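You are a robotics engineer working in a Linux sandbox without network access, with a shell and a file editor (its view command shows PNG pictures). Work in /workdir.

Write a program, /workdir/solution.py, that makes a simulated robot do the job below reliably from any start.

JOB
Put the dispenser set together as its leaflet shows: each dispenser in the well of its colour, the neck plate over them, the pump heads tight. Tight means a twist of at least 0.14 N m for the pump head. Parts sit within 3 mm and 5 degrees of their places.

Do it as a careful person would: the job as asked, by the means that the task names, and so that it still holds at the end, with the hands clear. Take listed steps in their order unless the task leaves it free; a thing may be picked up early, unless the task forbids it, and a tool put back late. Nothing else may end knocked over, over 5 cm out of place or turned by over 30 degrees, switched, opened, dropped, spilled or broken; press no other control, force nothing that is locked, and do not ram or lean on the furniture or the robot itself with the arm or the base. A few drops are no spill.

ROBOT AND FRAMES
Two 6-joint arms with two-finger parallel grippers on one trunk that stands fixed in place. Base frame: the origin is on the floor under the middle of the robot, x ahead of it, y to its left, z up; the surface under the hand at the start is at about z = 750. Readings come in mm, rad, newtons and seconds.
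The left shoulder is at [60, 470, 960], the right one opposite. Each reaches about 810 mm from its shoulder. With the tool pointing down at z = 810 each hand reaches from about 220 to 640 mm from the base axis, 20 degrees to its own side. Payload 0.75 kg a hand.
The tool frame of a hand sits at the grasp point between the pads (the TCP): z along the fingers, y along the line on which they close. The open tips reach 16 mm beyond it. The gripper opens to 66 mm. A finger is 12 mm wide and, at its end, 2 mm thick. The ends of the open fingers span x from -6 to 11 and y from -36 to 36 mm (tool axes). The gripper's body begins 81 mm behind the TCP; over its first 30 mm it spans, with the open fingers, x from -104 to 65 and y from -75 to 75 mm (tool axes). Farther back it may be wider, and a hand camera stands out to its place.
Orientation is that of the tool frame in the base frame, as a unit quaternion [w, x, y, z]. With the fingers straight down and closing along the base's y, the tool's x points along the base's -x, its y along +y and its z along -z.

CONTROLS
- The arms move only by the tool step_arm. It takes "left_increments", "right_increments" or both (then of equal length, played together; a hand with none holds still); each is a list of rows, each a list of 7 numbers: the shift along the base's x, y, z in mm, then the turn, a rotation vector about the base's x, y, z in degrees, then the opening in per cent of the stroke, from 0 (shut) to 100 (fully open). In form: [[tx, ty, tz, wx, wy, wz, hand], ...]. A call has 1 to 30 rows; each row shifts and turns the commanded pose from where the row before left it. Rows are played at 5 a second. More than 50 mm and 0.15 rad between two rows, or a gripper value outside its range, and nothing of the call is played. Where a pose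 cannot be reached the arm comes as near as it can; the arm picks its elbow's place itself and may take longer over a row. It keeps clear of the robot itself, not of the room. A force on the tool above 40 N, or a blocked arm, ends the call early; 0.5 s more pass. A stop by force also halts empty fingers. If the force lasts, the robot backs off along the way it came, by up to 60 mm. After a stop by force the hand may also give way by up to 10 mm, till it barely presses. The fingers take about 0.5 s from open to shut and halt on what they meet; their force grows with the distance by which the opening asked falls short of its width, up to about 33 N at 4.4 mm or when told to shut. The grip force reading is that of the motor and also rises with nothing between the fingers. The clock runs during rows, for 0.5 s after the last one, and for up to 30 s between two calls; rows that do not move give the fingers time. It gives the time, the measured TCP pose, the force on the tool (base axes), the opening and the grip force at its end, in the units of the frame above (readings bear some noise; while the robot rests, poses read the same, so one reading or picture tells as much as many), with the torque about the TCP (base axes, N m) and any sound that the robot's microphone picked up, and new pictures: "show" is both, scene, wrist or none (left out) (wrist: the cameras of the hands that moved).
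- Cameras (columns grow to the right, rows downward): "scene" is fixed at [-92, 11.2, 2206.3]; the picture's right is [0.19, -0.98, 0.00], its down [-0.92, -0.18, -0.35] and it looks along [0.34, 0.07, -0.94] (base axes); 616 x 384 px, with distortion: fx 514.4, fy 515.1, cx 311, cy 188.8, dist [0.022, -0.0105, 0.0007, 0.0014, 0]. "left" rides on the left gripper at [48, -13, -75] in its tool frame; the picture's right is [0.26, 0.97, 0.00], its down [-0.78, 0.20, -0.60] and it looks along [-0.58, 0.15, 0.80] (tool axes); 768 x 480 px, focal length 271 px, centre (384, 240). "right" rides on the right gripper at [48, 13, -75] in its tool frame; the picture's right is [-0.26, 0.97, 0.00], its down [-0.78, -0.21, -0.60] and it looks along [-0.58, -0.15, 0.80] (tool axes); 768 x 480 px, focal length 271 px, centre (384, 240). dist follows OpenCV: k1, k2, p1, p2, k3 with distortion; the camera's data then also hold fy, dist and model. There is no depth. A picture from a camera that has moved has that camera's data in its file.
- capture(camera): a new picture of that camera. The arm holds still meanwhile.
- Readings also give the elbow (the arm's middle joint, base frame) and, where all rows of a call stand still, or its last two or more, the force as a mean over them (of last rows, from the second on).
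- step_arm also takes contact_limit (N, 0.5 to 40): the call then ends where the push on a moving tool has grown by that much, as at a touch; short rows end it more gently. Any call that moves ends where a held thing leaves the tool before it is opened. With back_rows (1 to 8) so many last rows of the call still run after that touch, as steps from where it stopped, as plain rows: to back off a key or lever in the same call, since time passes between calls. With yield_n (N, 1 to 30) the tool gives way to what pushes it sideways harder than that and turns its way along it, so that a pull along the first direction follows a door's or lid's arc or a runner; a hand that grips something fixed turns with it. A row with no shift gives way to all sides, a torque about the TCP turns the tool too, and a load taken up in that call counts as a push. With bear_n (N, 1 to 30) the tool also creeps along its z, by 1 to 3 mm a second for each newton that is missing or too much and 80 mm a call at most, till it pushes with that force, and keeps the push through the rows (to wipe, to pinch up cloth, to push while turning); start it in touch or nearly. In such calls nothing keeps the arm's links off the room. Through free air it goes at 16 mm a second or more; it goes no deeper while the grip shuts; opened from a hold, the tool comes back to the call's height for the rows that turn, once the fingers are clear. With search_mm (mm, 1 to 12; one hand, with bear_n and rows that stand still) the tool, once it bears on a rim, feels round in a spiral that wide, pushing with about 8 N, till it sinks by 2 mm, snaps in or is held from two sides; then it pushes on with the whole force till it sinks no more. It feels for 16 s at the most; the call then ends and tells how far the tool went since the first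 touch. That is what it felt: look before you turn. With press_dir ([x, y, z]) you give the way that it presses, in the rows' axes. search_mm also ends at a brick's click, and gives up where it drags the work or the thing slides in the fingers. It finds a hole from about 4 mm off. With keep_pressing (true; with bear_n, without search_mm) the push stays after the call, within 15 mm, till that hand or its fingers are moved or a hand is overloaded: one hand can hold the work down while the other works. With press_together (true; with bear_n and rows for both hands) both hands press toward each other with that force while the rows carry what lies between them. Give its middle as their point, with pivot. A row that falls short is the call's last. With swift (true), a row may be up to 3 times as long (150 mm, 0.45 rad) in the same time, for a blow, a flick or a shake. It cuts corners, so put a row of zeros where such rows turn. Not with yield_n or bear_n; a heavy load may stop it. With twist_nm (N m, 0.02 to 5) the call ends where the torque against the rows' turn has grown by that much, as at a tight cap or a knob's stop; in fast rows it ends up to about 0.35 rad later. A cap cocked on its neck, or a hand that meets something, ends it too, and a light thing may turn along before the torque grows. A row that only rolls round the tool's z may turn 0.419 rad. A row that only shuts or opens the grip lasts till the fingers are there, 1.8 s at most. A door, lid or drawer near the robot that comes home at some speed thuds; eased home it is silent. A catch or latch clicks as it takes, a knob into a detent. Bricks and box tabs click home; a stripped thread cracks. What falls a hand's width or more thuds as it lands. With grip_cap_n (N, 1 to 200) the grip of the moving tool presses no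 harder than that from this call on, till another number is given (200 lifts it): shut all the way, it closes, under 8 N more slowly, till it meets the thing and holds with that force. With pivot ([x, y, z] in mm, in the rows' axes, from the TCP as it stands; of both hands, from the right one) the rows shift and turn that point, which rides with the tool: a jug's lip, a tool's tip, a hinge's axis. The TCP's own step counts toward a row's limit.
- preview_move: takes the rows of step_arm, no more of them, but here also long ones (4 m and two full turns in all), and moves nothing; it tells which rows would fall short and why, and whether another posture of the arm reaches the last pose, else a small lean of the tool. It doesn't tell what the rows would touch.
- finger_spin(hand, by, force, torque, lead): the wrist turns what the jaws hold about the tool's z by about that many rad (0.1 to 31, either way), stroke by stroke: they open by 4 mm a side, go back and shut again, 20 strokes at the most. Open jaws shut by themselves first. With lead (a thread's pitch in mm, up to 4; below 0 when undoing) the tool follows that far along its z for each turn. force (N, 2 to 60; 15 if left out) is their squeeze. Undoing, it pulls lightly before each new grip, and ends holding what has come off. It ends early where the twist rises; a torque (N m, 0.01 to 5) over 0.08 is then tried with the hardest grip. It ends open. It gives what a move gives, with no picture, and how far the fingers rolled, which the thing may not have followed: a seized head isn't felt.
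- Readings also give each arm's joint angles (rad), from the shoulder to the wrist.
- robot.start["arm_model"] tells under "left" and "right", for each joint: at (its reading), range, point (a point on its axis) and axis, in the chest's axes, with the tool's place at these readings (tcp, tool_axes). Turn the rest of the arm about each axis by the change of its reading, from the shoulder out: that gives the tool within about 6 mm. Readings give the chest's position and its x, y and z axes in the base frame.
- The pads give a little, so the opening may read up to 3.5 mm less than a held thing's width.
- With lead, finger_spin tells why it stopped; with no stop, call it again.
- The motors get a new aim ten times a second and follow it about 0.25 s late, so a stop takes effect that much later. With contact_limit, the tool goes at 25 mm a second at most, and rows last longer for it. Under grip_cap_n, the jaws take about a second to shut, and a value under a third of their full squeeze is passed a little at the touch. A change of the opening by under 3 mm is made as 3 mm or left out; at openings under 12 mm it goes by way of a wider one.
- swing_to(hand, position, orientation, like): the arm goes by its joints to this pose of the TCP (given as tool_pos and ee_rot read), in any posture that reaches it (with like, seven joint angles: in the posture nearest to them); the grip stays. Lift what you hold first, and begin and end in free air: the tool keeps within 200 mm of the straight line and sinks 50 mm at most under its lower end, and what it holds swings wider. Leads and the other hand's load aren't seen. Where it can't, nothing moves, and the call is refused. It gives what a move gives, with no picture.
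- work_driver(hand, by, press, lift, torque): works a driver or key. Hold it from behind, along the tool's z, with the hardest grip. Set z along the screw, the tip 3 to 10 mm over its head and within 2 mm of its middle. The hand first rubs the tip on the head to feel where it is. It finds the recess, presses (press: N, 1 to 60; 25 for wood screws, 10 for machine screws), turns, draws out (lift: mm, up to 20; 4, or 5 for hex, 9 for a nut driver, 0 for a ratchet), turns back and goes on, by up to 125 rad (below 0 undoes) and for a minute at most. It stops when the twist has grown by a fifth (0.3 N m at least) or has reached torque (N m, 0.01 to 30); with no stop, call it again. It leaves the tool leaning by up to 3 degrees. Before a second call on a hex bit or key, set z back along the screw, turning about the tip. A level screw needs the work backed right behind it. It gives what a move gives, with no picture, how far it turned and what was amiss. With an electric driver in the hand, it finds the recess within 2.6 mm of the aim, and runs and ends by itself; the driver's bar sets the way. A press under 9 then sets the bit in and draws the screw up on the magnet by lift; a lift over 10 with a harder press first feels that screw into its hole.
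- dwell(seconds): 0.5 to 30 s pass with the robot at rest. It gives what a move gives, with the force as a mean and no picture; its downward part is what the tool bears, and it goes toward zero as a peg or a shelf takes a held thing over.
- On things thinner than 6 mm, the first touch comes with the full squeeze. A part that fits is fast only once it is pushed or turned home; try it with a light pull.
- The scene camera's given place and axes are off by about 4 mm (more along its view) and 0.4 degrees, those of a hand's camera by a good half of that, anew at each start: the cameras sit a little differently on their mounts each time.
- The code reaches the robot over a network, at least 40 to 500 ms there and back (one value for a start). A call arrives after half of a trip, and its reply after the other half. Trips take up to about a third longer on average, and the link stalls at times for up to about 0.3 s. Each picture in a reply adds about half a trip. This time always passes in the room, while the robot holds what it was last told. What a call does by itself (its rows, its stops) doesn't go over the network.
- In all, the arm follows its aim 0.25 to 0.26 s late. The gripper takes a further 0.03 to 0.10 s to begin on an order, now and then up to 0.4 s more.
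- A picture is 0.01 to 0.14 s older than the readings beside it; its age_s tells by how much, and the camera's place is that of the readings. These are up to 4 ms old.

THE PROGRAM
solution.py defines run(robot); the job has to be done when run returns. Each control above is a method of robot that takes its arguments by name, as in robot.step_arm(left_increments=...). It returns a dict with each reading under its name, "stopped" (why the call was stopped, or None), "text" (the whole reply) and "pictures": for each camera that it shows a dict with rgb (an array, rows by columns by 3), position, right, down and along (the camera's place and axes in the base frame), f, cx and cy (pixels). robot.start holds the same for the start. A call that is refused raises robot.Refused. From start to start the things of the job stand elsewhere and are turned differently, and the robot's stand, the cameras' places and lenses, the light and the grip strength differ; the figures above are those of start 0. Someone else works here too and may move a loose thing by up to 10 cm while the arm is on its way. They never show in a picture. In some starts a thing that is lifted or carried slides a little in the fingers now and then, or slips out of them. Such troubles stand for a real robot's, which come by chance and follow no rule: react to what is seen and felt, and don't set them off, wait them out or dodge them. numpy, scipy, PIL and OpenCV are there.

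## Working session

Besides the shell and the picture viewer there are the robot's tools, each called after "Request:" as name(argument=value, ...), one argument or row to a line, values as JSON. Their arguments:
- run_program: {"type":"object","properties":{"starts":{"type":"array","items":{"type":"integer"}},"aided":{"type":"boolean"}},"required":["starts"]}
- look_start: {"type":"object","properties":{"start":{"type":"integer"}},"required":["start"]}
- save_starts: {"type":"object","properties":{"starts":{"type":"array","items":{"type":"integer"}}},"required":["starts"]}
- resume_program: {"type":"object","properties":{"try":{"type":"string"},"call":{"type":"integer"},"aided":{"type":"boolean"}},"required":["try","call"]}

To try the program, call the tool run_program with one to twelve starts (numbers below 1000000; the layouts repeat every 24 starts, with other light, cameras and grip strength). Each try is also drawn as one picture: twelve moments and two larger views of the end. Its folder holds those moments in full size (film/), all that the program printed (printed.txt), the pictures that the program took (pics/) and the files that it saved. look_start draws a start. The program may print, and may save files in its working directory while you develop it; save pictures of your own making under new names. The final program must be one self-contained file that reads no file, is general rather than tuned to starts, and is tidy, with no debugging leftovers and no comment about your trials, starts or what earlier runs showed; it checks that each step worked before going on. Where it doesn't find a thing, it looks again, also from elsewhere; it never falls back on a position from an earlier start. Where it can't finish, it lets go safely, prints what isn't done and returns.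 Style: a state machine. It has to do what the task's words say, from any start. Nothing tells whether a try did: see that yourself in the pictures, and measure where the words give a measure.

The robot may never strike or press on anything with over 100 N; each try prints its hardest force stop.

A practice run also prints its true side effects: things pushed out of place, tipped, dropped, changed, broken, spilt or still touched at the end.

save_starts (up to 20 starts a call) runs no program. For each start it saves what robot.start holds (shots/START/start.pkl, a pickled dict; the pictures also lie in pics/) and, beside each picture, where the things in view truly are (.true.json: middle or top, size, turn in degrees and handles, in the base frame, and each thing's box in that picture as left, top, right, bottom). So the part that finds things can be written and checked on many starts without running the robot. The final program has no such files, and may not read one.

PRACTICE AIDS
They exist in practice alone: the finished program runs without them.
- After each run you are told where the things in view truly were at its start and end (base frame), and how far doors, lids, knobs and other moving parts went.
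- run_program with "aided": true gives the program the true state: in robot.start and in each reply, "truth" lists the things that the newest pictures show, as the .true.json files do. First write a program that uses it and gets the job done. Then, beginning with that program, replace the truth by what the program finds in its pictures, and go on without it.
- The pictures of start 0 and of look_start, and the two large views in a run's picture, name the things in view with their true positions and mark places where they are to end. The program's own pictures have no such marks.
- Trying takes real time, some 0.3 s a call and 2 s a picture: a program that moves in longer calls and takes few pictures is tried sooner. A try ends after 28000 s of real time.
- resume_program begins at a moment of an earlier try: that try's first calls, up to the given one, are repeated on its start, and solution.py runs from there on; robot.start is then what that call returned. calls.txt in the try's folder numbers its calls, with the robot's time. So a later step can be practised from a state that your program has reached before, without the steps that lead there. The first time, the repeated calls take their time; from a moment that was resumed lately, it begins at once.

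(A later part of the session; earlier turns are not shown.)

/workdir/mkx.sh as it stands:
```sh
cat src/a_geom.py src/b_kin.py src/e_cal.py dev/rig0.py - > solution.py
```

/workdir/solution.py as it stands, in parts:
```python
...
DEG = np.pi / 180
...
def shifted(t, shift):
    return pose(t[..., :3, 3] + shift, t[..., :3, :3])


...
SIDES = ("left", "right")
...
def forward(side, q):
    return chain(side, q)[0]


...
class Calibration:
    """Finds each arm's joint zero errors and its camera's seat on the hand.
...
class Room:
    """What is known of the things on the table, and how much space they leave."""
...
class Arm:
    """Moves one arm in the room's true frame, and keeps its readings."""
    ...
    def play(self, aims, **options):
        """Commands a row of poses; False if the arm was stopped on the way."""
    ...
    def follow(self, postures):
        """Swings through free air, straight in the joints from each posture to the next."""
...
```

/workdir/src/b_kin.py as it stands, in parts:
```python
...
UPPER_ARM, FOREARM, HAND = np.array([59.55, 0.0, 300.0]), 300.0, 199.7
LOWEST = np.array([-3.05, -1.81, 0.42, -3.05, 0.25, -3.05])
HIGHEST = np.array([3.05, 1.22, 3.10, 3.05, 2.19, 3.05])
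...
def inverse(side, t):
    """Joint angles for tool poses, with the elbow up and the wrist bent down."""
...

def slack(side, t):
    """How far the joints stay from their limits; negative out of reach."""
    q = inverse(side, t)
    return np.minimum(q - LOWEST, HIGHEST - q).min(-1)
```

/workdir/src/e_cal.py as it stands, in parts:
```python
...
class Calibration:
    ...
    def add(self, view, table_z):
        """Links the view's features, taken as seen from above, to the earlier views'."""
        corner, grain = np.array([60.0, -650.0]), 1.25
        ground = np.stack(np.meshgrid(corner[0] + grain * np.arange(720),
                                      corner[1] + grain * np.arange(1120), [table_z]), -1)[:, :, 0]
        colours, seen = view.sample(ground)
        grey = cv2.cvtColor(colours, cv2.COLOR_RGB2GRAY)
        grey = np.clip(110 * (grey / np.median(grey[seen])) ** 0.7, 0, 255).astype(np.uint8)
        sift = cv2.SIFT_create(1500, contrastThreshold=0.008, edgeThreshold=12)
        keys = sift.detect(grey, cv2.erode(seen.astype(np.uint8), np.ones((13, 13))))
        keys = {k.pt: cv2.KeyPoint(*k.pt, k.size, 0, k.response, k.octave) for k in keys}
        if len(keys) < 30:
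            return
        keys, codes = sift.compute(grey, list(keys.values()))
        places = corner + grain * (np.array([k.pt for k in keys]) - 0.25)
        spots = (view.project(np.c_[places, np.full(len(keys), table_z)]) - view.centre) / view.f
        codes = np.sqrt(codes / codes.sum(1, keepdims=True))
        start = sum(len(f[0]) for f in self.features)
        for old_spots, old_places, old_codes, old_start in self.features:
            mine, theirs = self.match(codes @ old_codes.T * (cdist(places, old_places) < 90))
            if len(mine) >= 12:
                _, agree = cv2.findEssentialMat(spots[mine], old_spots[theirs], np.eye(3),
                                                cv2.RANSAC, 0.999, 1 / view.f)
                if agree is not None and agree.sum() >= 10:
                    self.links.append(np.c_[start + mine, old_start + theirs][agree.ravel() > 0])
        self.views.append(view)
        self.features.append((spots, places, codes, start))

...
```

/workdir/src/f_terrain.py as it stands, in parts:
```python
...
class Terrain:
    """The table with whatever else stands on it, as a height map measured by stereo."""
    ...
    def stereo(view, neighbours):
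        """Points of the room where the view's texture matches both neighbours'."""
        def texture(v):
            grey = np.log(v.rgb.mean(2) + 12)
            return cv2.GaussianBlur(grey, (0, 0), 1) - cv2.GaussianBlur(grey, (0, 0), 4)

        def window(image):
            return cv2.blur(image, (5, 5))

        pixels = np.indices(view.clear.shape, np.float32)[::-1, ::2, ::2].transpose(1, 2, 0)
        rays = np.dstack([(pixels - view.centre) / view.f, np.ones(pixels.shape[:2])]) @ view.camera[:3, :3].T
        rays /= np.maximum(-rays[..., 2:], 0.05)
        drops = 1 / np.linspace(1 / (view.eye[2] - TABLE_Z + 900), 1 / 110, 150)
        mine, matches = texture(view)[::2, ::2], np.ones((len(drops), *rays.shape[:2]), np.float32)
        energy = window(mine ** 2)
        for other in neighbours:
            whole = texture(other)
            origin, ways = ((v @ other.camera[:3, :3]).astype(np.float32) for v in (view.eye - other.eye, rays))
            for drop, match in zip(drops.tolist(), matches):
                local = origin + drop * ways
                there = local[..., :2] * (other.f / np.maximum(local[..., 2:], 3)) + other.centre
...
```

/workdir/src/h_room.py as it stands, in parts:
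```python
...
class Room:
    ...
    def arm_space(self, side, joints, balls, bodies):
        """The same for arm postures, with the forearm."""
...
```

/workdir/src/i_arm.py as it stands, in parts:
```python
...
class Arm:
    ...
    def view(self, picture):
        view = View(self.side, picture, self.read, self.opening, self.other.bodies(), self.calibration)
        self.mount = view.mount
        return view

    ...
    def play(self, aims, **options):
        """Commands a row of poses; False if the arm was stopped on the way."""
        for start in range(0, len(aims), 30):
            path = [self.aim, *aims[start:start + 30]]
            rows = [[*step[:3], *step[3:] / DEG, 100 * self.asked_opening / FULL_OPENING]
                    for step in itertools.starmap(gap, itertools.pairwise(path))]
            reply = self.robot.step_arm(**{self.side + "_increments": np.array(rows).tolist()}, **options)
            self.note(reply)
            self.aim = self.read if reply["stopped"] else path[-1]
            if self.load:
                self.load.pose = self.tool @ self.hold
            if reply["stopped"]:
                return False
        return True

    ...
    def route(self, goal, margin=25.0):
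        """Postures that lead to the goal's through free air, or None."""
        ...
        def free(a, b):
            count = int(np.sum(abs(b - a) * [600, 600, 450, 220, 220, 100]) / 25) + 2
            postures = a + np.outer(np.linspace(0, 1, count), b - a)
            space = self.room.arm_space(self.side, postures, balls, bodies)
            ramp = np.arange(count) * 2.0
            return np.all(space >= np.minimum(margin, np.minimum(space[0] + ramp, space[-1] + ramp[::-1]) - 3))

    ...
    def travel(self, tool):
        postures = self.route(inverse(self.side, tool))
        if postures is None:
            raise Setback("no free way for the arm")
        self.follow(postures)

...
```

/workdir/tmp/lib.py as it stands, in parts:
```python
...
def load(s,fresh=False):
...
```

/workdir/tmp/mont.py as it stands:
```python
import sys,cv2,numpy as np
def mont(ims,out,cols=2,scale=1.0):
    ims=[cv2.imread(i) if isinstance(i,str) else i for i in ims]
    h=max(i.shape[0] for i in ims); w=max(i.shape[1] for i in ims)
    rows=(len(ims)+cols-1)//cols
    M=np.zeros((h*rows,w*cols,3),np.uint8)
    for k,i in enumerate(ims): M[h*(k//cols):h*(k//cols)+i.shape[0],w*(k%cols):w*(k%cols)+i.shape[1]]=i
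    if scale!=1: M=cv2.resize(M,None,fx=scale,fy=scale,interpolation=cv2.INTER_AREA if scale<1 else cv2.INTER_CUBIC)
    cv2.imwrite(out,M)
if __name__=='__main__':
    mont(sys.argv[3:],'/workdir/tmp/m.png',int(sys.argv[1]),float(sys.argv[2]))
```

Request:
run_program(
  starts=[25],
  aided=true,
)

```text
start 25: the program ran to its end; ended at 5 s after 12 calls; force stops 0; side effects: none; picture: runs/019_start25/film.png
truly, at the start (base frame, mm): dispenser caddy middle [499.0, 27.0, 779.0], turned -105.0 degrees; shampoo dispenser middle [458.0, 405.0, 806.0], turned 174.0 degrees; shower gel dispenser middle [449.0, 200.0, 814.0], turned -176.0 degrees; body lotion dispenser middle [357.0, 340.0, 814.0], turned 35.0 degrees; neck plate middle [327.0, 77.0, 761.0], turned -81.0 degrees; pump head middle [378.0, -172.0, 764.0], turned -109.0 degrees; pump head middle [529.0, 154.0, 774.0], turned 154.0 degrees; pump head middle [501.0, -137.0, 774.0], turned 65.0 degrees; work board middle [452.0, 100.0, 785.0], turned -90.0 degrees; blue towel middle [437.0, -312.0, 771.0], its own corners [[443.0, -267.0, 753.0], [511.0, -379.0, 753.0], [442.0, -430.0, 758.0], [334.0, -227.0, 754.0]], 29% lying open; white box middle [712.0, -50.0, 825.0], turned -93.0 degrees; dispenser set leaflet middle [635.0, 585.0, 883.0], turned -90.0 degrees
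truly, at the end (base frame, mm): dispenser caddy middle [499.0, 27.0, 779.0], turned -105.0 degrees; shampoo dispenser middle [458.0, 405.0, 806.0], turned 174.0 degrees; shower gel dispenser middle [449.0, 200.0, 814.0], turned -176.0 degrees; body lotion dispenser middle [357.0, 340.0, 814.0], turned 35.0 degrees; neck plate middle [327.0, 77.0, 761.0], turned -81.0 degrees; pump head middle [378.0, -172.0, 764.0], turned -109.0 degrees; pump head middle [529.0, 154.0, 774.0], turned 154.0 degrees; pump head middle [501.0, -137.0, 774.0], turned 65.0 degrees; work board middle [452.0, 100.0, 785.0], turned -90.0 degrees; yellow t-shirt middle [423.0, 674.0, 784.0], its own corners (two of the hem, then the upper outer ends) [[327.0, 642.0, 753.0], [419.0, 639.0, 751.0], [492.0, 602.0, 754.0], [389.0, 769.0, 751.0]], the middle of its top edge [518.0, 714.0, 761.0], 23% lying open; blue towel middle [437.0, -312.0, 771.0], its own corners [[443.0, -267.0, 753.0], [511.0, -379.0, 753.0], [442.0, -430.0, 758.0], [334.0, -227.0, 754.0]], 29% lying open; dispenser set leaflet middle [635.0, 585.0, 883.0], turned -90.0 degrees; white box middle [712.0, -50.0, 825.0], turned -93.0 degrees
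```

```bash
cd /workdir && sed "s/'truth.*'pictures'/…/" runs/019_start25/log.txt | cut -c1-900
```

```text
left [ 300.  400. 1060.] every row is in reach
left [ 300.  470. 1060.] every row is in reach
left [ 300.  520. 1060.] every row is in reach
left [ 300.  560. 1060.] every row is in reach
left [400. 500. 900.] every row is in reach
left [400. 560. 900.] every row is in reach
left [500. 520. 900.] every row is in reach
left [200. 500. 900.] every row is in reach
right [ 300. -470. 1060.] every row is in reach
right [ 300. -560. 1060.] every row is in reach
right [ 400. -560.  900.] every row is in reach
{'stopped': None, 'time_s': 5.1, 'left_tool_pos': [299.4, 558.6, 1064.0], 'left_ee_rot': [0.158, -0.575, 0.797, -0.099], 'left_contact_force': [2.9, 2.7, 2.4], 'left_ft_torque': [-0.12, 0.13, -0.03], 'left_opening': 66.0, 'left_gripper_force': 0.1, 'left_joint angles': [-0.466, -0.576, 0.0, 2.128, 0.152, 1.248, 0.759], 'left_elbow': [-41.0, 418.9, 1243.9], "left joints allow a turn about the tool's z of": [3.665, -2.269], 'chest position': [0.1, -0.0, 960.0], 'chest axes': [[1.0, 0.0, 0.0], [0.0, 1.0, 0.0], [0.0, 0.0, 1.0]], …: {}} eft_elbow: [-41.0, 418.9, 1243.9]
right_tool_pos: [349.3, -46.5, 979.3]
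right_ee_rot: [-0.004, -0.001, 1.0, -0.007]
right_contact_force: [1.3, 3.6, 0.7]
right_ft_torque: [-0.09, 0.01, -0.03]
right_opening: 66.0
right_gripper_force: 0.1
right_joint angles: [0.97, 0.588, 0.0, 0.974, 0.0, 1.597, 0.969]
right_elbow: [182.0, -292.0, 1175.9]
left joints allow a turn about the tool's z of: [3.665, -2.269]
chest position: [0.1, -0.0, 960.0]
chest axes: [[1.0, 0.0, 0.0], [0.0, 1.0, 0.0], [0.0, 0.0, 1.0]]
```

```bash
cd /workdir && sed -n 54,61p runs/018_start25/calls.txt | tr '\n' ';'; cat src/*.py - > solution.py <<'E'
def run(robot):
    r=robot.start; F=open('log.txt','w')
    print([k for k in r if not k.startswith(('left_','right_'))],r['left_joint angles'],[l for l in r['text'].split('\n') if not l.startswith(('left_','right_','chest'))],file=F)
E
```

```text
54 137.4 s capture;55 140.2 s step_arm;56 140.3 s capture;57 141.7 s step_arm;58 141.8 s capture;59 143.8 s step_arm;60 143.8 s capture;61 147.0 s step_arm;
```

Request:
resume_program(
  try="runs/018_start25",
  call=59,
)

```text
start 25: the program ran to its end; ended at 144 s after 0 calls; force stops 0; side effects: none; picture: runs/020_start25/film.png
truly, at the start (base frame, mm): dispenser caddy middle [499.0, 27.0, 779.0], turned -105.0 degrees; shampoo dispenser middle [458.0, 405.0, 806.0], turned 174.0 degrees; shower gel dispenser middle [449.0, 200.0, 814.0], turned -176.0 degrees; body lotion dispenser middle [357.0, 340.0, 814.0], turned 35.0 degrees; neck plate middle [327.0, 77.0, 761.0], turned -81.0 degrees; pump head middle [378.0, -172.0, 764.0], turned -109.0 degrees; pump head middle [529.0, 154.0, 774.0], turned 154.0 degrees; pump head middle [501.0, -137.0, 774.0], turned 65.0 degrees; work board middle [452.0, 100.0, 785.0], turned -90.0 degrees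; blue towel middle [437.0, -312.0, 771.0], its own corners [[443.0, -267.0, 753.0], [511.0, -379.0, 753.0], [442.0, -430.0, 758.0], [334.0, -227.0, 754.0]], 29% lying open; white box middle [712.0, -50.0, 825.0], turned -93.0 degrees; dispenser set leaflet middle [635.0, 585.0, 883.0], turned -90.0 degrees
truly, at the end (base frame, mm): dispenser caddy middle [499.0, 27.0, 779.0], turned -105.0 degrees; shampoo dispenser middle [458.0, 405.0, 806.0], turned 174.0 degrees; shower gel dispenser middle [449.0, 200.0, 814.0], turned -176.0 degrees; body lotion dispenser middle [357.0, 340.0, 814.0], turned 35.0 degrees; neck plate middle [327.0, 77.0, 761.0], turned -81.0 degrees; pump head middle [378.0, -172.0, 764.0], turned -109.0 degrees; pump head middle [529.0, 154.0, 774.0], turned 154.0 degrees; pump head middle [501.0, -137.0, 774.0], turned 65.0 degrees; blue towel middle [437.0, -312.0, 771.0], its own corners [[443.0, -267.0, 753.0], [511.0, -379.0, 753.0], [442.0, -430.0, 758.0], [334.0, -227.0, 754.0]], 29% lying open; dispenser set leaflet middle [635.0, 585.0, 883.0], turned -90.0 degrees; yellow t-shirt middle [423.0, 674.0, 784.0], its own corners (two of the hem, then the upper outer ends) [[327.0, 642.0, 753.0], [419.0, 639.0, 751.0], [492.0, 602.0, 754.0], [389.0, 769.0, 751.0]], the middle of its top edge [518.0, 714.0, 761.0], 23% lying open
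```

```bash
cd /workdir && cat runs/020*/log.txt | cut -c1-1500
```

```text
['stopped', 'text', 'time_s', "left joints allow a turn about the tool's z of", 'chest position', 'chest axes', 'pictures', 'arm_model'] [0.136, -0.529, 0.0, 2.098, -0.281, 0.799, 0.049] ['time_s: 143.8', "left joints allow a turn about the tool's z of: [2.967, -2.967]"]
```

Request:
resume_program(
  try="runs/018_start25",
  call=61,
)

```text
start 25: the program ran to its end; ended at 147 s after 0 calls; force stops 0; side effects: none; picture: runs/021_start25/film.png
truly, at the start (base frame, mm): dispenser caddy middle [499.0, 27.0, 779.0], turned -105.0 degrees; shampoo dispenser middle [458.0, 405.0, 806.0], turned 174.0 degrees; shower gel dispenser middle [449.0, 200.0, 814.0], turned -176.0 degrees; body lotion dispenser middle [357.0, 340.0, 814.0], turned 35.0 degrees; neck plate middle [327.0, 77.0, 761.0], turned -81.0 degrees; pump head middle [378.0, -172.0, 764.0], turned -109.0 degrees; pump head middle [529.0, 154.0, 774.0], turned 154.0 degrees; pump head middle [501.0, -137.0, 774.0], turned 65.0 degrees; work board middle [452.0, 100.0, 785.0], turned -90.0 degrees; blue towel middle [437.0, -312.0, 771.0], its own corners [[443.0, -267.0, 753.0], [511.0, -379.0, 753.0], [442.0, -430.0, 758.0], [334.0, -227.0, 754.0]], 29% lying open; white box middle [712.0, -50.0, 825.0], turned -93.0 degrees; dispenser set leaflet middle [635.0, 585.0, 883.0], turned -90.0 degrees
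truly, at the end (base frame, mm): dispenser caddy middle [499.0, 27.0, 779.0], turned -105.0 degrees; shampoo dispenser middle [458.0, 405.0, 806.0], turned 174.0 degrees; shower gel dispenser middle [449.0, 200.0, 814.0], turned -176.0 degrees; body lotion dispenser middle [357.0, 340.0, 814.0], turned 35.0 degrees; neck plate middle [327.0, 77.0, 761.0], turned -81.0 degrees; pump head middle [378.0, -172.0, 764.0], turned -109.0 degrees; pump head middle [529.0, 154.0, 774.0], turned 154.0 degrees; pump head middle [501.0, -137.0, 774.0], turned 65.0 degrees; blue towel middle [437.0, -312.0, 771.0], its own corners [[443.0, -267.0, 753.0], [511.0, -379.0, 753.0], [442.0, -430.0, 758.0], [334.0, -227.0, 754.0]], 29% lying open
```

```bash
cd /workdir && cat runs/021*/log.txt | cut -c1-1500
```

```text
['stopped', 'text', 'time_s', "left joints allow a turn about the tool's z of", 'chest position', 'chest axes', 'pictures', 'arm_model'] [-0.026, -1.077, 0.0, 1.883, 0.106, 1.056, 0.515] ['time_s: 147.0', "left joints allow a turn about the tool's z of: [3.491, -2.618]"]
```

```bash
cd /workdir && cat src/*.py - > solution.py <<'E'
def run(robot):
    np.set_printoptions(precision=2,suppress=True)
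    cal=Calibration(); room=Room(); arms=[Arm(robot,s,cal,room) for s in SIDES]; arms[0].other,arms[1].other=arms[::-1]
    a=arms[0]; F=open('log.txt','w')
    def txt(r): return [l for l in r['text'].split('\n') if not l.startswith(('left_','right_','chest','time','left joints'))],r['stopped'],[k for k in r if not k.startswith(('left','right','chest'))]
    def pv(a,q):
        P=forward(a.side,a.joints+np.outer(np.linspace(0,1,21),q-a.joints))
        r=robot.preview_move(**{a.side+'_increments':[[*map(float,g[:3]),*map(float,g[3:]/DEG),100] for g in itertools.starmap(gap,itertools.pairwise(P))]})
        if 'every row is' not in r['text']: print(q,P[-1,:3,3],r['text'][:260].replace('\n',' '),file=F)
    for q1 in (-.8,0,.5):
      for q2 in (-.8,-1.2): pv(a,np.array([q1,q2,1.95,-.15,1.2,-.7]))
    rng=np.random.default_rng(0)
    for i in range(25): pv(a,rng.uniform([-.6,-.8,.6,-2.8,.3,-2.8],[.3,.2,2.2,2.8,2.1,2.8]))
    a.follow([np.array([0.47,-1.15,2.0,-0.16,1.24,-0.75])]); print(a.joints,txt(a.reply),file=F)
    a.follow([np.array([-.5,.3,1.0,0,1.6,0])]); print(a.joints,txt(a.reply),file=F)
    a.play([shifted(a.aim,np.array([25.,-12,0])*i) for i in range(1,8)]); print(a.joints,txt(a.reply),file=F)
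E
```

```text
(no output)
```

Request:
resume_program(
  try="runs/018_start25",
  call=61,
)

```text
start 25: the program ran to its end; ended at 163 s after 35 calls; force stops 0; side effects: none; picture: runs/022_start25/film.png
truly, at the start (base frame, mm): dispenser caddy middle [499.0, 27.0, 779.0], turned -105.0 degrees; shampoo dispenser middle [458.0, 405.0, 806.0], turned 174.0 degrees; shower gel dispenser middle [449.0, 200.0, 814.0], turned -176.0 degrees; body lotion dispenser middle [357.0, 340.0, 814.0], turned 35.0 degrees; neck plate middle [327.0, 77.0, 761.0], turned -81.0 degrees; pump head middle [378.0, -172.0, 764.0], turned -109.0 degrees; pump head middle [529.0, 154.0, 774.0], turned 154.0 degrees; pump head middle [501.0, -137.0, 774.0], turned 65.0 degrees; work board middle [452.0, 100.0, 785.0], turned -90.0 degrees; blue towel middle [437.0, -312.0, 771.0], its own corners [[443.0, -267.0, 753.0], [511.0, -379.0, 753.0], [442.0, -430.0, 758.0], [334.0, -227.0, 754.0]], 29% lying open; white box middle [712.0, -50.0, 825.0], turned -93.0 degrees; dispenser set leaflet middle [635.0, 585.0, 883.0], turned -90.0 degrees
truly, at the end (base frame, mm): dispenser caddy middle [499.0, 27.0, 779.0], turned -105.0 degrees; shampoo dispenser middle [458.0, 405.0, 806.0], turned 174.0 degrees; shower gel dispenser middle [449.0, 200.0, 814.0], turned -176.0 degrees; body lotion dispenser middle [357.0, 340.0, 814.0], turned 35.0 degrees; neck plate middle [327.0, 77.0, 761.0], turned -81.0 degrees; pump head middle [378.0, -172.0, 764.0], turned -109.0 degrees; pump head middle [529.0, 154.0, 774.0], turned 154.0 degrees; pump head middle [501.0, -137.0, 774.0], turned 65.0 degrees; blue towel middle [437.0, -312.0, 771.0], its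 own corners [[443.0, -267.0, 753.0], [511.0, -379.0, 753.0], [442.0, -430.0, 758.0], [334.0, -227.0, 754.0]], 29% lying open
```

```bash
cd /workdir && cat runs/022*/log.txt | cut -c1-900
```

```text
[-0.8  -0.8   1.95 -0.15  1.2  -0.7 ] [ 208.19  277.5  1195.85] left hand would fall short: row 14, 15, 16, 17, 18, 19, 20 (row 14: joint 5 at its end (1 is at the shoulder); short by 12.0 mm and 0.07 rad; another posture of the arm reaches the last pose)
[ 0.   -0.8   1.95 -0.15  1.2  -0.7 ] [ 301.34  442.19 1195.85] left hand would fall short: row 14, 15, 16, 17, 18, 19, 20 (row 14: joint 5 at its end (1 is at the shoulder); short by 11.0 mm and 0.087 rad; another posture of the arm reaches the last pose)
[ 0.   -1.2   1.95 -0.15  1.2  -0.7 ] [ 190.44  442.19 1271.22] left hand would fall short: row 5 (row 5: the arm can't take that pose from this posture; short by 3.0 mm and 0.035 rad; another posture of the arm reaches the last pose)
[ 0.5  -0.8   1.95 -0.15  1.2  -0.7 ] [ 285.13  561.29 1195.85] left hand would fall short: row 14, 15, 16, 17, 18, 19, 20 (row 14: joint 5 at its end (1 is at the shoulder); short by 10.0 mm and 0.087 rad; another posture of the arm reaches the last pose)
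[ 0.5  -1.2   1.95 -0.15  1.2  -0.7 ] [ 187.81  508.13 1271.22] left hand would fall short: row 5, 6, 7 (row 5: the arm can't take that pose from this posture; short by 5.0 mm and 0.035 rad; another posture of the arm reaches the last pose)
[-0.03 -0.53  0.67 -2.71  1.76  2.31] [-183.33  394.04 1532.2 ] left hand would fall short: row 7, 8, 9, 10, 11, 12 (row 7: the arm can't take that pose from this posture; short by 23.0 mm and 0.262 rad; another posture of the arm reaches the last pose)
[-0.05 -0.07  1.47  2.44  1.77 -2.78] [ 336.22  582.17 1454.87] left hand would fall short: row 20 (row 20: joint 1 at its end (1 is at the shoulder); short by 12.0 mm and 0.017 rad; another posture of the arm reaches the last pose)
[ 0.17 -0.77  1.77 -1.82  1.85  0.23] [ 106.9   289.35 1388.43] left hand would fall short: row 11, 12, 13, 14, 15, 16, 17, 18, 19, 20 (row 11: joint 5 at its end (1 is at the shoulder); short by 28.0 mm and 0.192 rad; another posture of the arm reaches the last pose)
[-0.33 -0.38  0.65 -2.1   1.51  0.82] [ -61.92  330.36 1589.21] left hand would fall short: row 8, 9, 10, 11, 12, 13, 14 (row 8: joint 5 at its end (1 is at the shoulder); short by 6.0 mm and 0.052 rad; another posture of the arm reaches the last pose)
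[-0.05 -0.42  2.2   2.69  1.53  0.84] [ 334.75  544.01 1370.76] left hand would fall short: row 7, 11, 12, 13, 14, 15, 16, 17, 18, 19, 20 (row 7: the arm would meet the robot's body; short by 13.0 mm and 0.14 rad; another posture of the arm reaches the last pose)
[ 0.02 -0.41  0.82  1.24  1.25 -1.06] [ 190.98  651.6  1568.96] left hand would fall short: row 20 (row 20: joint 1 at its end (1 is at the shoulder); short by 11.0 mm and 0.035 rad; another posture of the arm reaches the last pose)
[-0.16  0.09  2.09 -0.8   1.33 -1.  ] [326.27 285.84 942.41] left hand would fall short: row 5, 6, 7, 8, 9, 10, 11, 12, 13, 14, 15, 16, 17, 18, 19, 20 (row 5: the arm would meet the robot's body; short by 22.0 mm and 0.14 rad; another posture of the arm reaches the last pose)
[-0.52  0.03  1.86 -1.46  1.88 -2.47] [ 216.35  161.   1162.17] left hand would fall short: row 6, 7, 8, 9, 10, 11, 12, 13, 14, 15, 16, 17, 18, 19, 20 (row 6: the arm would meet the robot's body; short by 20.0 mm and 0.105 rad; another posture of the arm reaches the last pose)
[-0.24 -0.6   0.75  0.45  0.84  0.96] [ 146.74  515.52 1651.08] left hand would fall short: row 6, 7, 8, 9 (row 6: the arm can't take that pose from this posture; short by 10.0 mm and 0.087 rad; another posture of the arm reaches the last pose)
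[-0.42  0.14  1.18 -2.21  1.43  2.39] [ 351.86  165.53 1442.2 ] left hand would fall short: row 8, 9, 10, 11, 12, 13, 14, 15, 16, 17, 18, 19, 20 (row 8: joint 5 at its end (1 is at the shoulder); short by 6.0 mm and 0.052 rad; another posture of the arm reaches the last pose)
[-0.2   0.15  1.4  -0.42  1.42  2.77] [ 473.36  302.71 1072.41] left hand would fall short: row 12, 13, 14, 15, 16, 17, 18, 19, 20 (row 12: joint 5 at its end (1 is at the shoulder); short by 10.0 mm and 0.07 rad; another posture of the arm reaches the last pose)
[ 0.25 -0.34  1.81 -0.01  1.25  1.6 ] [ 385.35  551.65 1109.54] left hand would fall short: row 14, 15, 16, 17, 18, 19, 20 (row 14: joint 5 at its end (1 is at the shoulder); short by 14.0 mm and 0.07 rad; another posture of the arm reaches the last pose)
[-0.23 -0.07  1.74  2.42  0.51  1.28] [ 580.41  415.66 1287.54] left hand would fall short: row 12, 13, 14, 15, 16, 17, 18, 19, 20 (row 12: the arm would meet the robot's body; short by 36.0 mm and 0.192 rad; another posture of the arm reaches the last pose)
[0.23 0.17 0.62 2.04 2.07 2.56] [ 217.33  669.04 1446.07] left hand would fall short: row 19, 20 (row 19: joint 1 at its end (1 is at the shoulder); short by 34.0 mm and 0.192 rad; another posture of the arm reaches the last pose)
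[-0.47  0.17  2.02  1.81  1.16 -1.5 ] [ 535.34  430.55 1057.86] left hand would fall short: row 5, 6, 7, 8, 9, 10, 11, 12, 13, 14, 15, 16, 17, 18, 19, 20 (row 5: the arm would meet the robot's body; short by 24.0 mm and 0.105 rad; another posture of the arm reaches the last pose)
[0.12 0.12 1.03 0.22 1.1  2.41] [ 575.39  571.75 1252.07] left hand would fall short: row 19, 20 (row 19: joint 1 at its end (1 is at the shoulder); short by 17.0 mm and 0.017 rad; another posture of the arm reaches the last pose)
[-0.56 -0.07  1.58 -2.64  1.59 -2.71] [ 282.77  215.92 1454.71] left hand would fall short: row 9, 10, 11, 12, 13, 14, 15, 16, 17, 18, 19, 20 (row 9: joint 5 at its end (1 is at the shoulder); short by 33.0 mm and 0.209 rad; another posture of the arm reaches the last pose)
[ 0.08 -0.29  2.09 -2.43  1.81 -2.43] [ 320.2   364.42 1350.48] left hand would fall short: row 7, 8, 10, 11, 12, 13, 14, 15, 16, 17, 18, 19, 20 (row 7: the arm would meet the robot's body; short by 31.0 mm and 0.192 rad; another posture of the arm reaches the last pose)
[-0.29 -0.37  2.15  0.35  0.77 -1.45] [ 413.91  413.68 1043.41] left hand would fall short: row 7, 8, 9, 10, 11, 12, 13, 14, 15, 16, 17, 18, 19, 20 (row 7: the arm would meet the robot's body; short by 27.0 mm and 0.105 rad; another posture of the arm reaches the last pose)
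[ 0.13 -0.24  1.06 -0.49  1.77  0.71] [ 364.09  416.91 1315.96] left hand would fall short: row 12, 13, 14, 15, 16, 17, 18, 19, 20 (row 12: joint 5 at its end (1 is at the shoulder); short by 15.0 mm and 0.122 rad; another posture of the arm reaches the last pose)
[ 0.26 -0.43  1.48  0.53  1.83 -1.99] [ 255.2   623.04 1235.57] left hand would fall short: row 17, 18, 19, 20 (row 17: joint 5 at its end (1 is at the shoulder); short by 11.0 mm and 0.087 rad; another posture of the arm reaches the last pose)
[-2.61 -1.01  1.98  1.96  2.93 -1.94] ([], None, ['stopped', 'text', 'time_s', 'pictures'])
[-1.55 -0.34  1.47  0.99  2.26 -0.91] ([], None, ['stopped', 'text', 'time_s', 'pictures'])
[-1.52 -0.33  1.47  0.99  2.22 -0.88] (['left hand out of reach, approached as far as the arm can: row 1 (row 1: joint 5 at its end (1 is at the shoulder); short by 20.0 mm and 0.0 rad)'], None, ['stopped', 'text', 'time_s', 'pictures'])
```

```bash
cd /workdir && python3 - <<'E'
def sub(f,a,b):
    s=open(f).read(); assert a in s,(f,a); open(f,'w').write(s.replace(a,b))
open('tmp/ed.py','w').write('''def sub(f,a,b):
    f='/workdir/'+f; s=open(f).read(); assert s.count(a)==1,(f,a,s.count(a)); open(f,'w').write(s.replace(a,b))
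def cut(f,a,b,new):
    f='/workdir/'+f; s=open(f).read(); i=s.index(a); j=s.index(b,i+1) if b else len(s); open(f,'w').write(s[:i]+new+s[j:])
''')
exec(open('tmp/ed.py').read())
cut('src/b_kin.py','def slack',None,'''def leeway(q):
    """How far joints stay from their limits, and the wrist from the base turn's axis."""
    lean = q[..., 1]
    radius = UPPER_ARM[0] * np.cos(lean) + UPPER_ARM[2] * np.sin(lean) + FOREARM * np.sin(lean + q[..., 2])
    return np.minimum(np.minimum(q - LOWEST, HIGHEST - q).min(-1), (radius - 70) / FOREARM)


def slack(side, t):
    """The leeway of tool poses; it is negative out of reach."""
    return leeway(inverse(side, t))


''')
sub('src/i_arm.py','''            space = self.room.arm_space(self.side, postures, balls, bodies)
''','''            if leeway(postures).min() < min(leeway(start), leeway(goal), 0.05):
                return False
            space = self.room.arm_space(self.side, postures, balls, bodies)
''')
sub('src/i_arm.py','''        postures = self.route(inverse(self.side, tool))
        if postures is None:''','''        postures = slack(self.side, tool) > 0 and self.route(inverse(self.side, tool))
        if not postures:''')
sub('src/i_arm.py','''            self.aim = self.read if reply["stopped"] else path[-1]''','''            stopped = reply["stopped"] or "out of reach" in reply["text"]
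            self.aim = self.read if stopped else path[-1]''')
sub('src/i_arm.py','''            if reply["stopped"]:
''','''            if stopped:
''')
sub('src/e_cal.py','''        grey = cv2.cvtColor(colours''','''        if not seen.any():
            return
        grey = cv2.cvtColor(colours''')
cut('src/f_terrain.py','        drops = 1',None,'''        drops = 1 / np.linspace(1 / 1500, 1 / 110, 100)
        mine, matches = texture(view)[::2, ::2], np.ones((len(drops), *rays.shape[:2]), np.float32)
        energy = window(mine ** 2)
        for other in neighbours:
            whole = texture(other) * other.clear
            origin, ways = (np.float32(v @ other.camera[:3, :3]) for v in (view.eye - other.eye, rays))
            for drop, match in zip(drops.tolist(), matches):
                local = origin + drop * ways
                there = local[..., :2] * (other.f / np.maximum(local[..., 2:], 3)) + np.float32(other.centre)
                theirs = cv2.remap(whole, there, None, cv2.INTER_LINEAR)
                likeness = window(mine * theirs) / np.sqrt((energy + 3e-5) * (window(theirs ** 2) + 3e-5))
                np.minimum(match, likeness, out=match)
        best = matches.argmax(0)
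        rival = np.where(abs(np.arange(len(drops))[:, None, None] - best) > 5, matches, 0).max(0)
        sure = (matches.max(0) > np.maximum(0.75, rival + 0.05)) & (view.clear[::2, ::2] > 0)
        sure = cv2.filterSpeckles(np.where(sure, best, -9).astype(np.int16), -9, 30, 1)[0] >= 0
        return (view.eye + rays * drops[best][..., None])[sure]


''')
E
cat > tmp/x.py <<'E'
exec(open('tmp/lib.py').read())
ims=[]
for s in (24,26,29,30,32,35):
    cal,views,T=load(s); t=time.time(); P=[]
    for i in cal.st: P.append(Terrain.stereo(views[i+1],[views[i],views[i+2]]))
    print(time.time()-t,[len(p) for p in P]); P=np.vstack(P); P=P[np.argsort(P[:,2])]
    im=np.zeros((800,1400,3),'u1'); c=cv2.applyColorMap(np.clip((P[:,2]-730)/300*255,0,255).astype('u1'),cv2.COLORMAP_JET)[:,0]
    r=(900-P[:,0]).astype(int); k=(700-P[:,1]).astype(int); ok=(r>=0)&(r<799)&(k>=0)&(k<1399)
    for a in (0,1):
        for b in (0,1): im[r[ok]+a,k[ok]+b]=c[ok]
    for t in T:
        if t['name'] in('white box','work board'): cv2.polylines(im,[cv2.boxPoints(((700-t['centre'][1],900-t['centre'][0]),t['size'][:2],-t['yaw']-90)).astype('i4')],True,(255,255,255))
    ims.append(cv2.resize(im,(770,440),interpolation=cv2.INTER_AREA))
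mont(ims,'tmp/m.png',2)
E
python3 tmp/x.py
```

```text
4.8478333950042725 [18327, 9561, 18212, 15035, 19404]
4.498146295547485 [18523, 12389, 16556, 15870, 15990]
5.477268695831299 [15222, 12218, 17087, 15618, 15028]
4.565325498580933 [15431, 11038, 17546, 15506, 16206]
4.382192611694336 [16933, 10558, 16891, 15360, 17167]
4.731464147567749 [14642, 10849, 14302, 15916, 12713]
```

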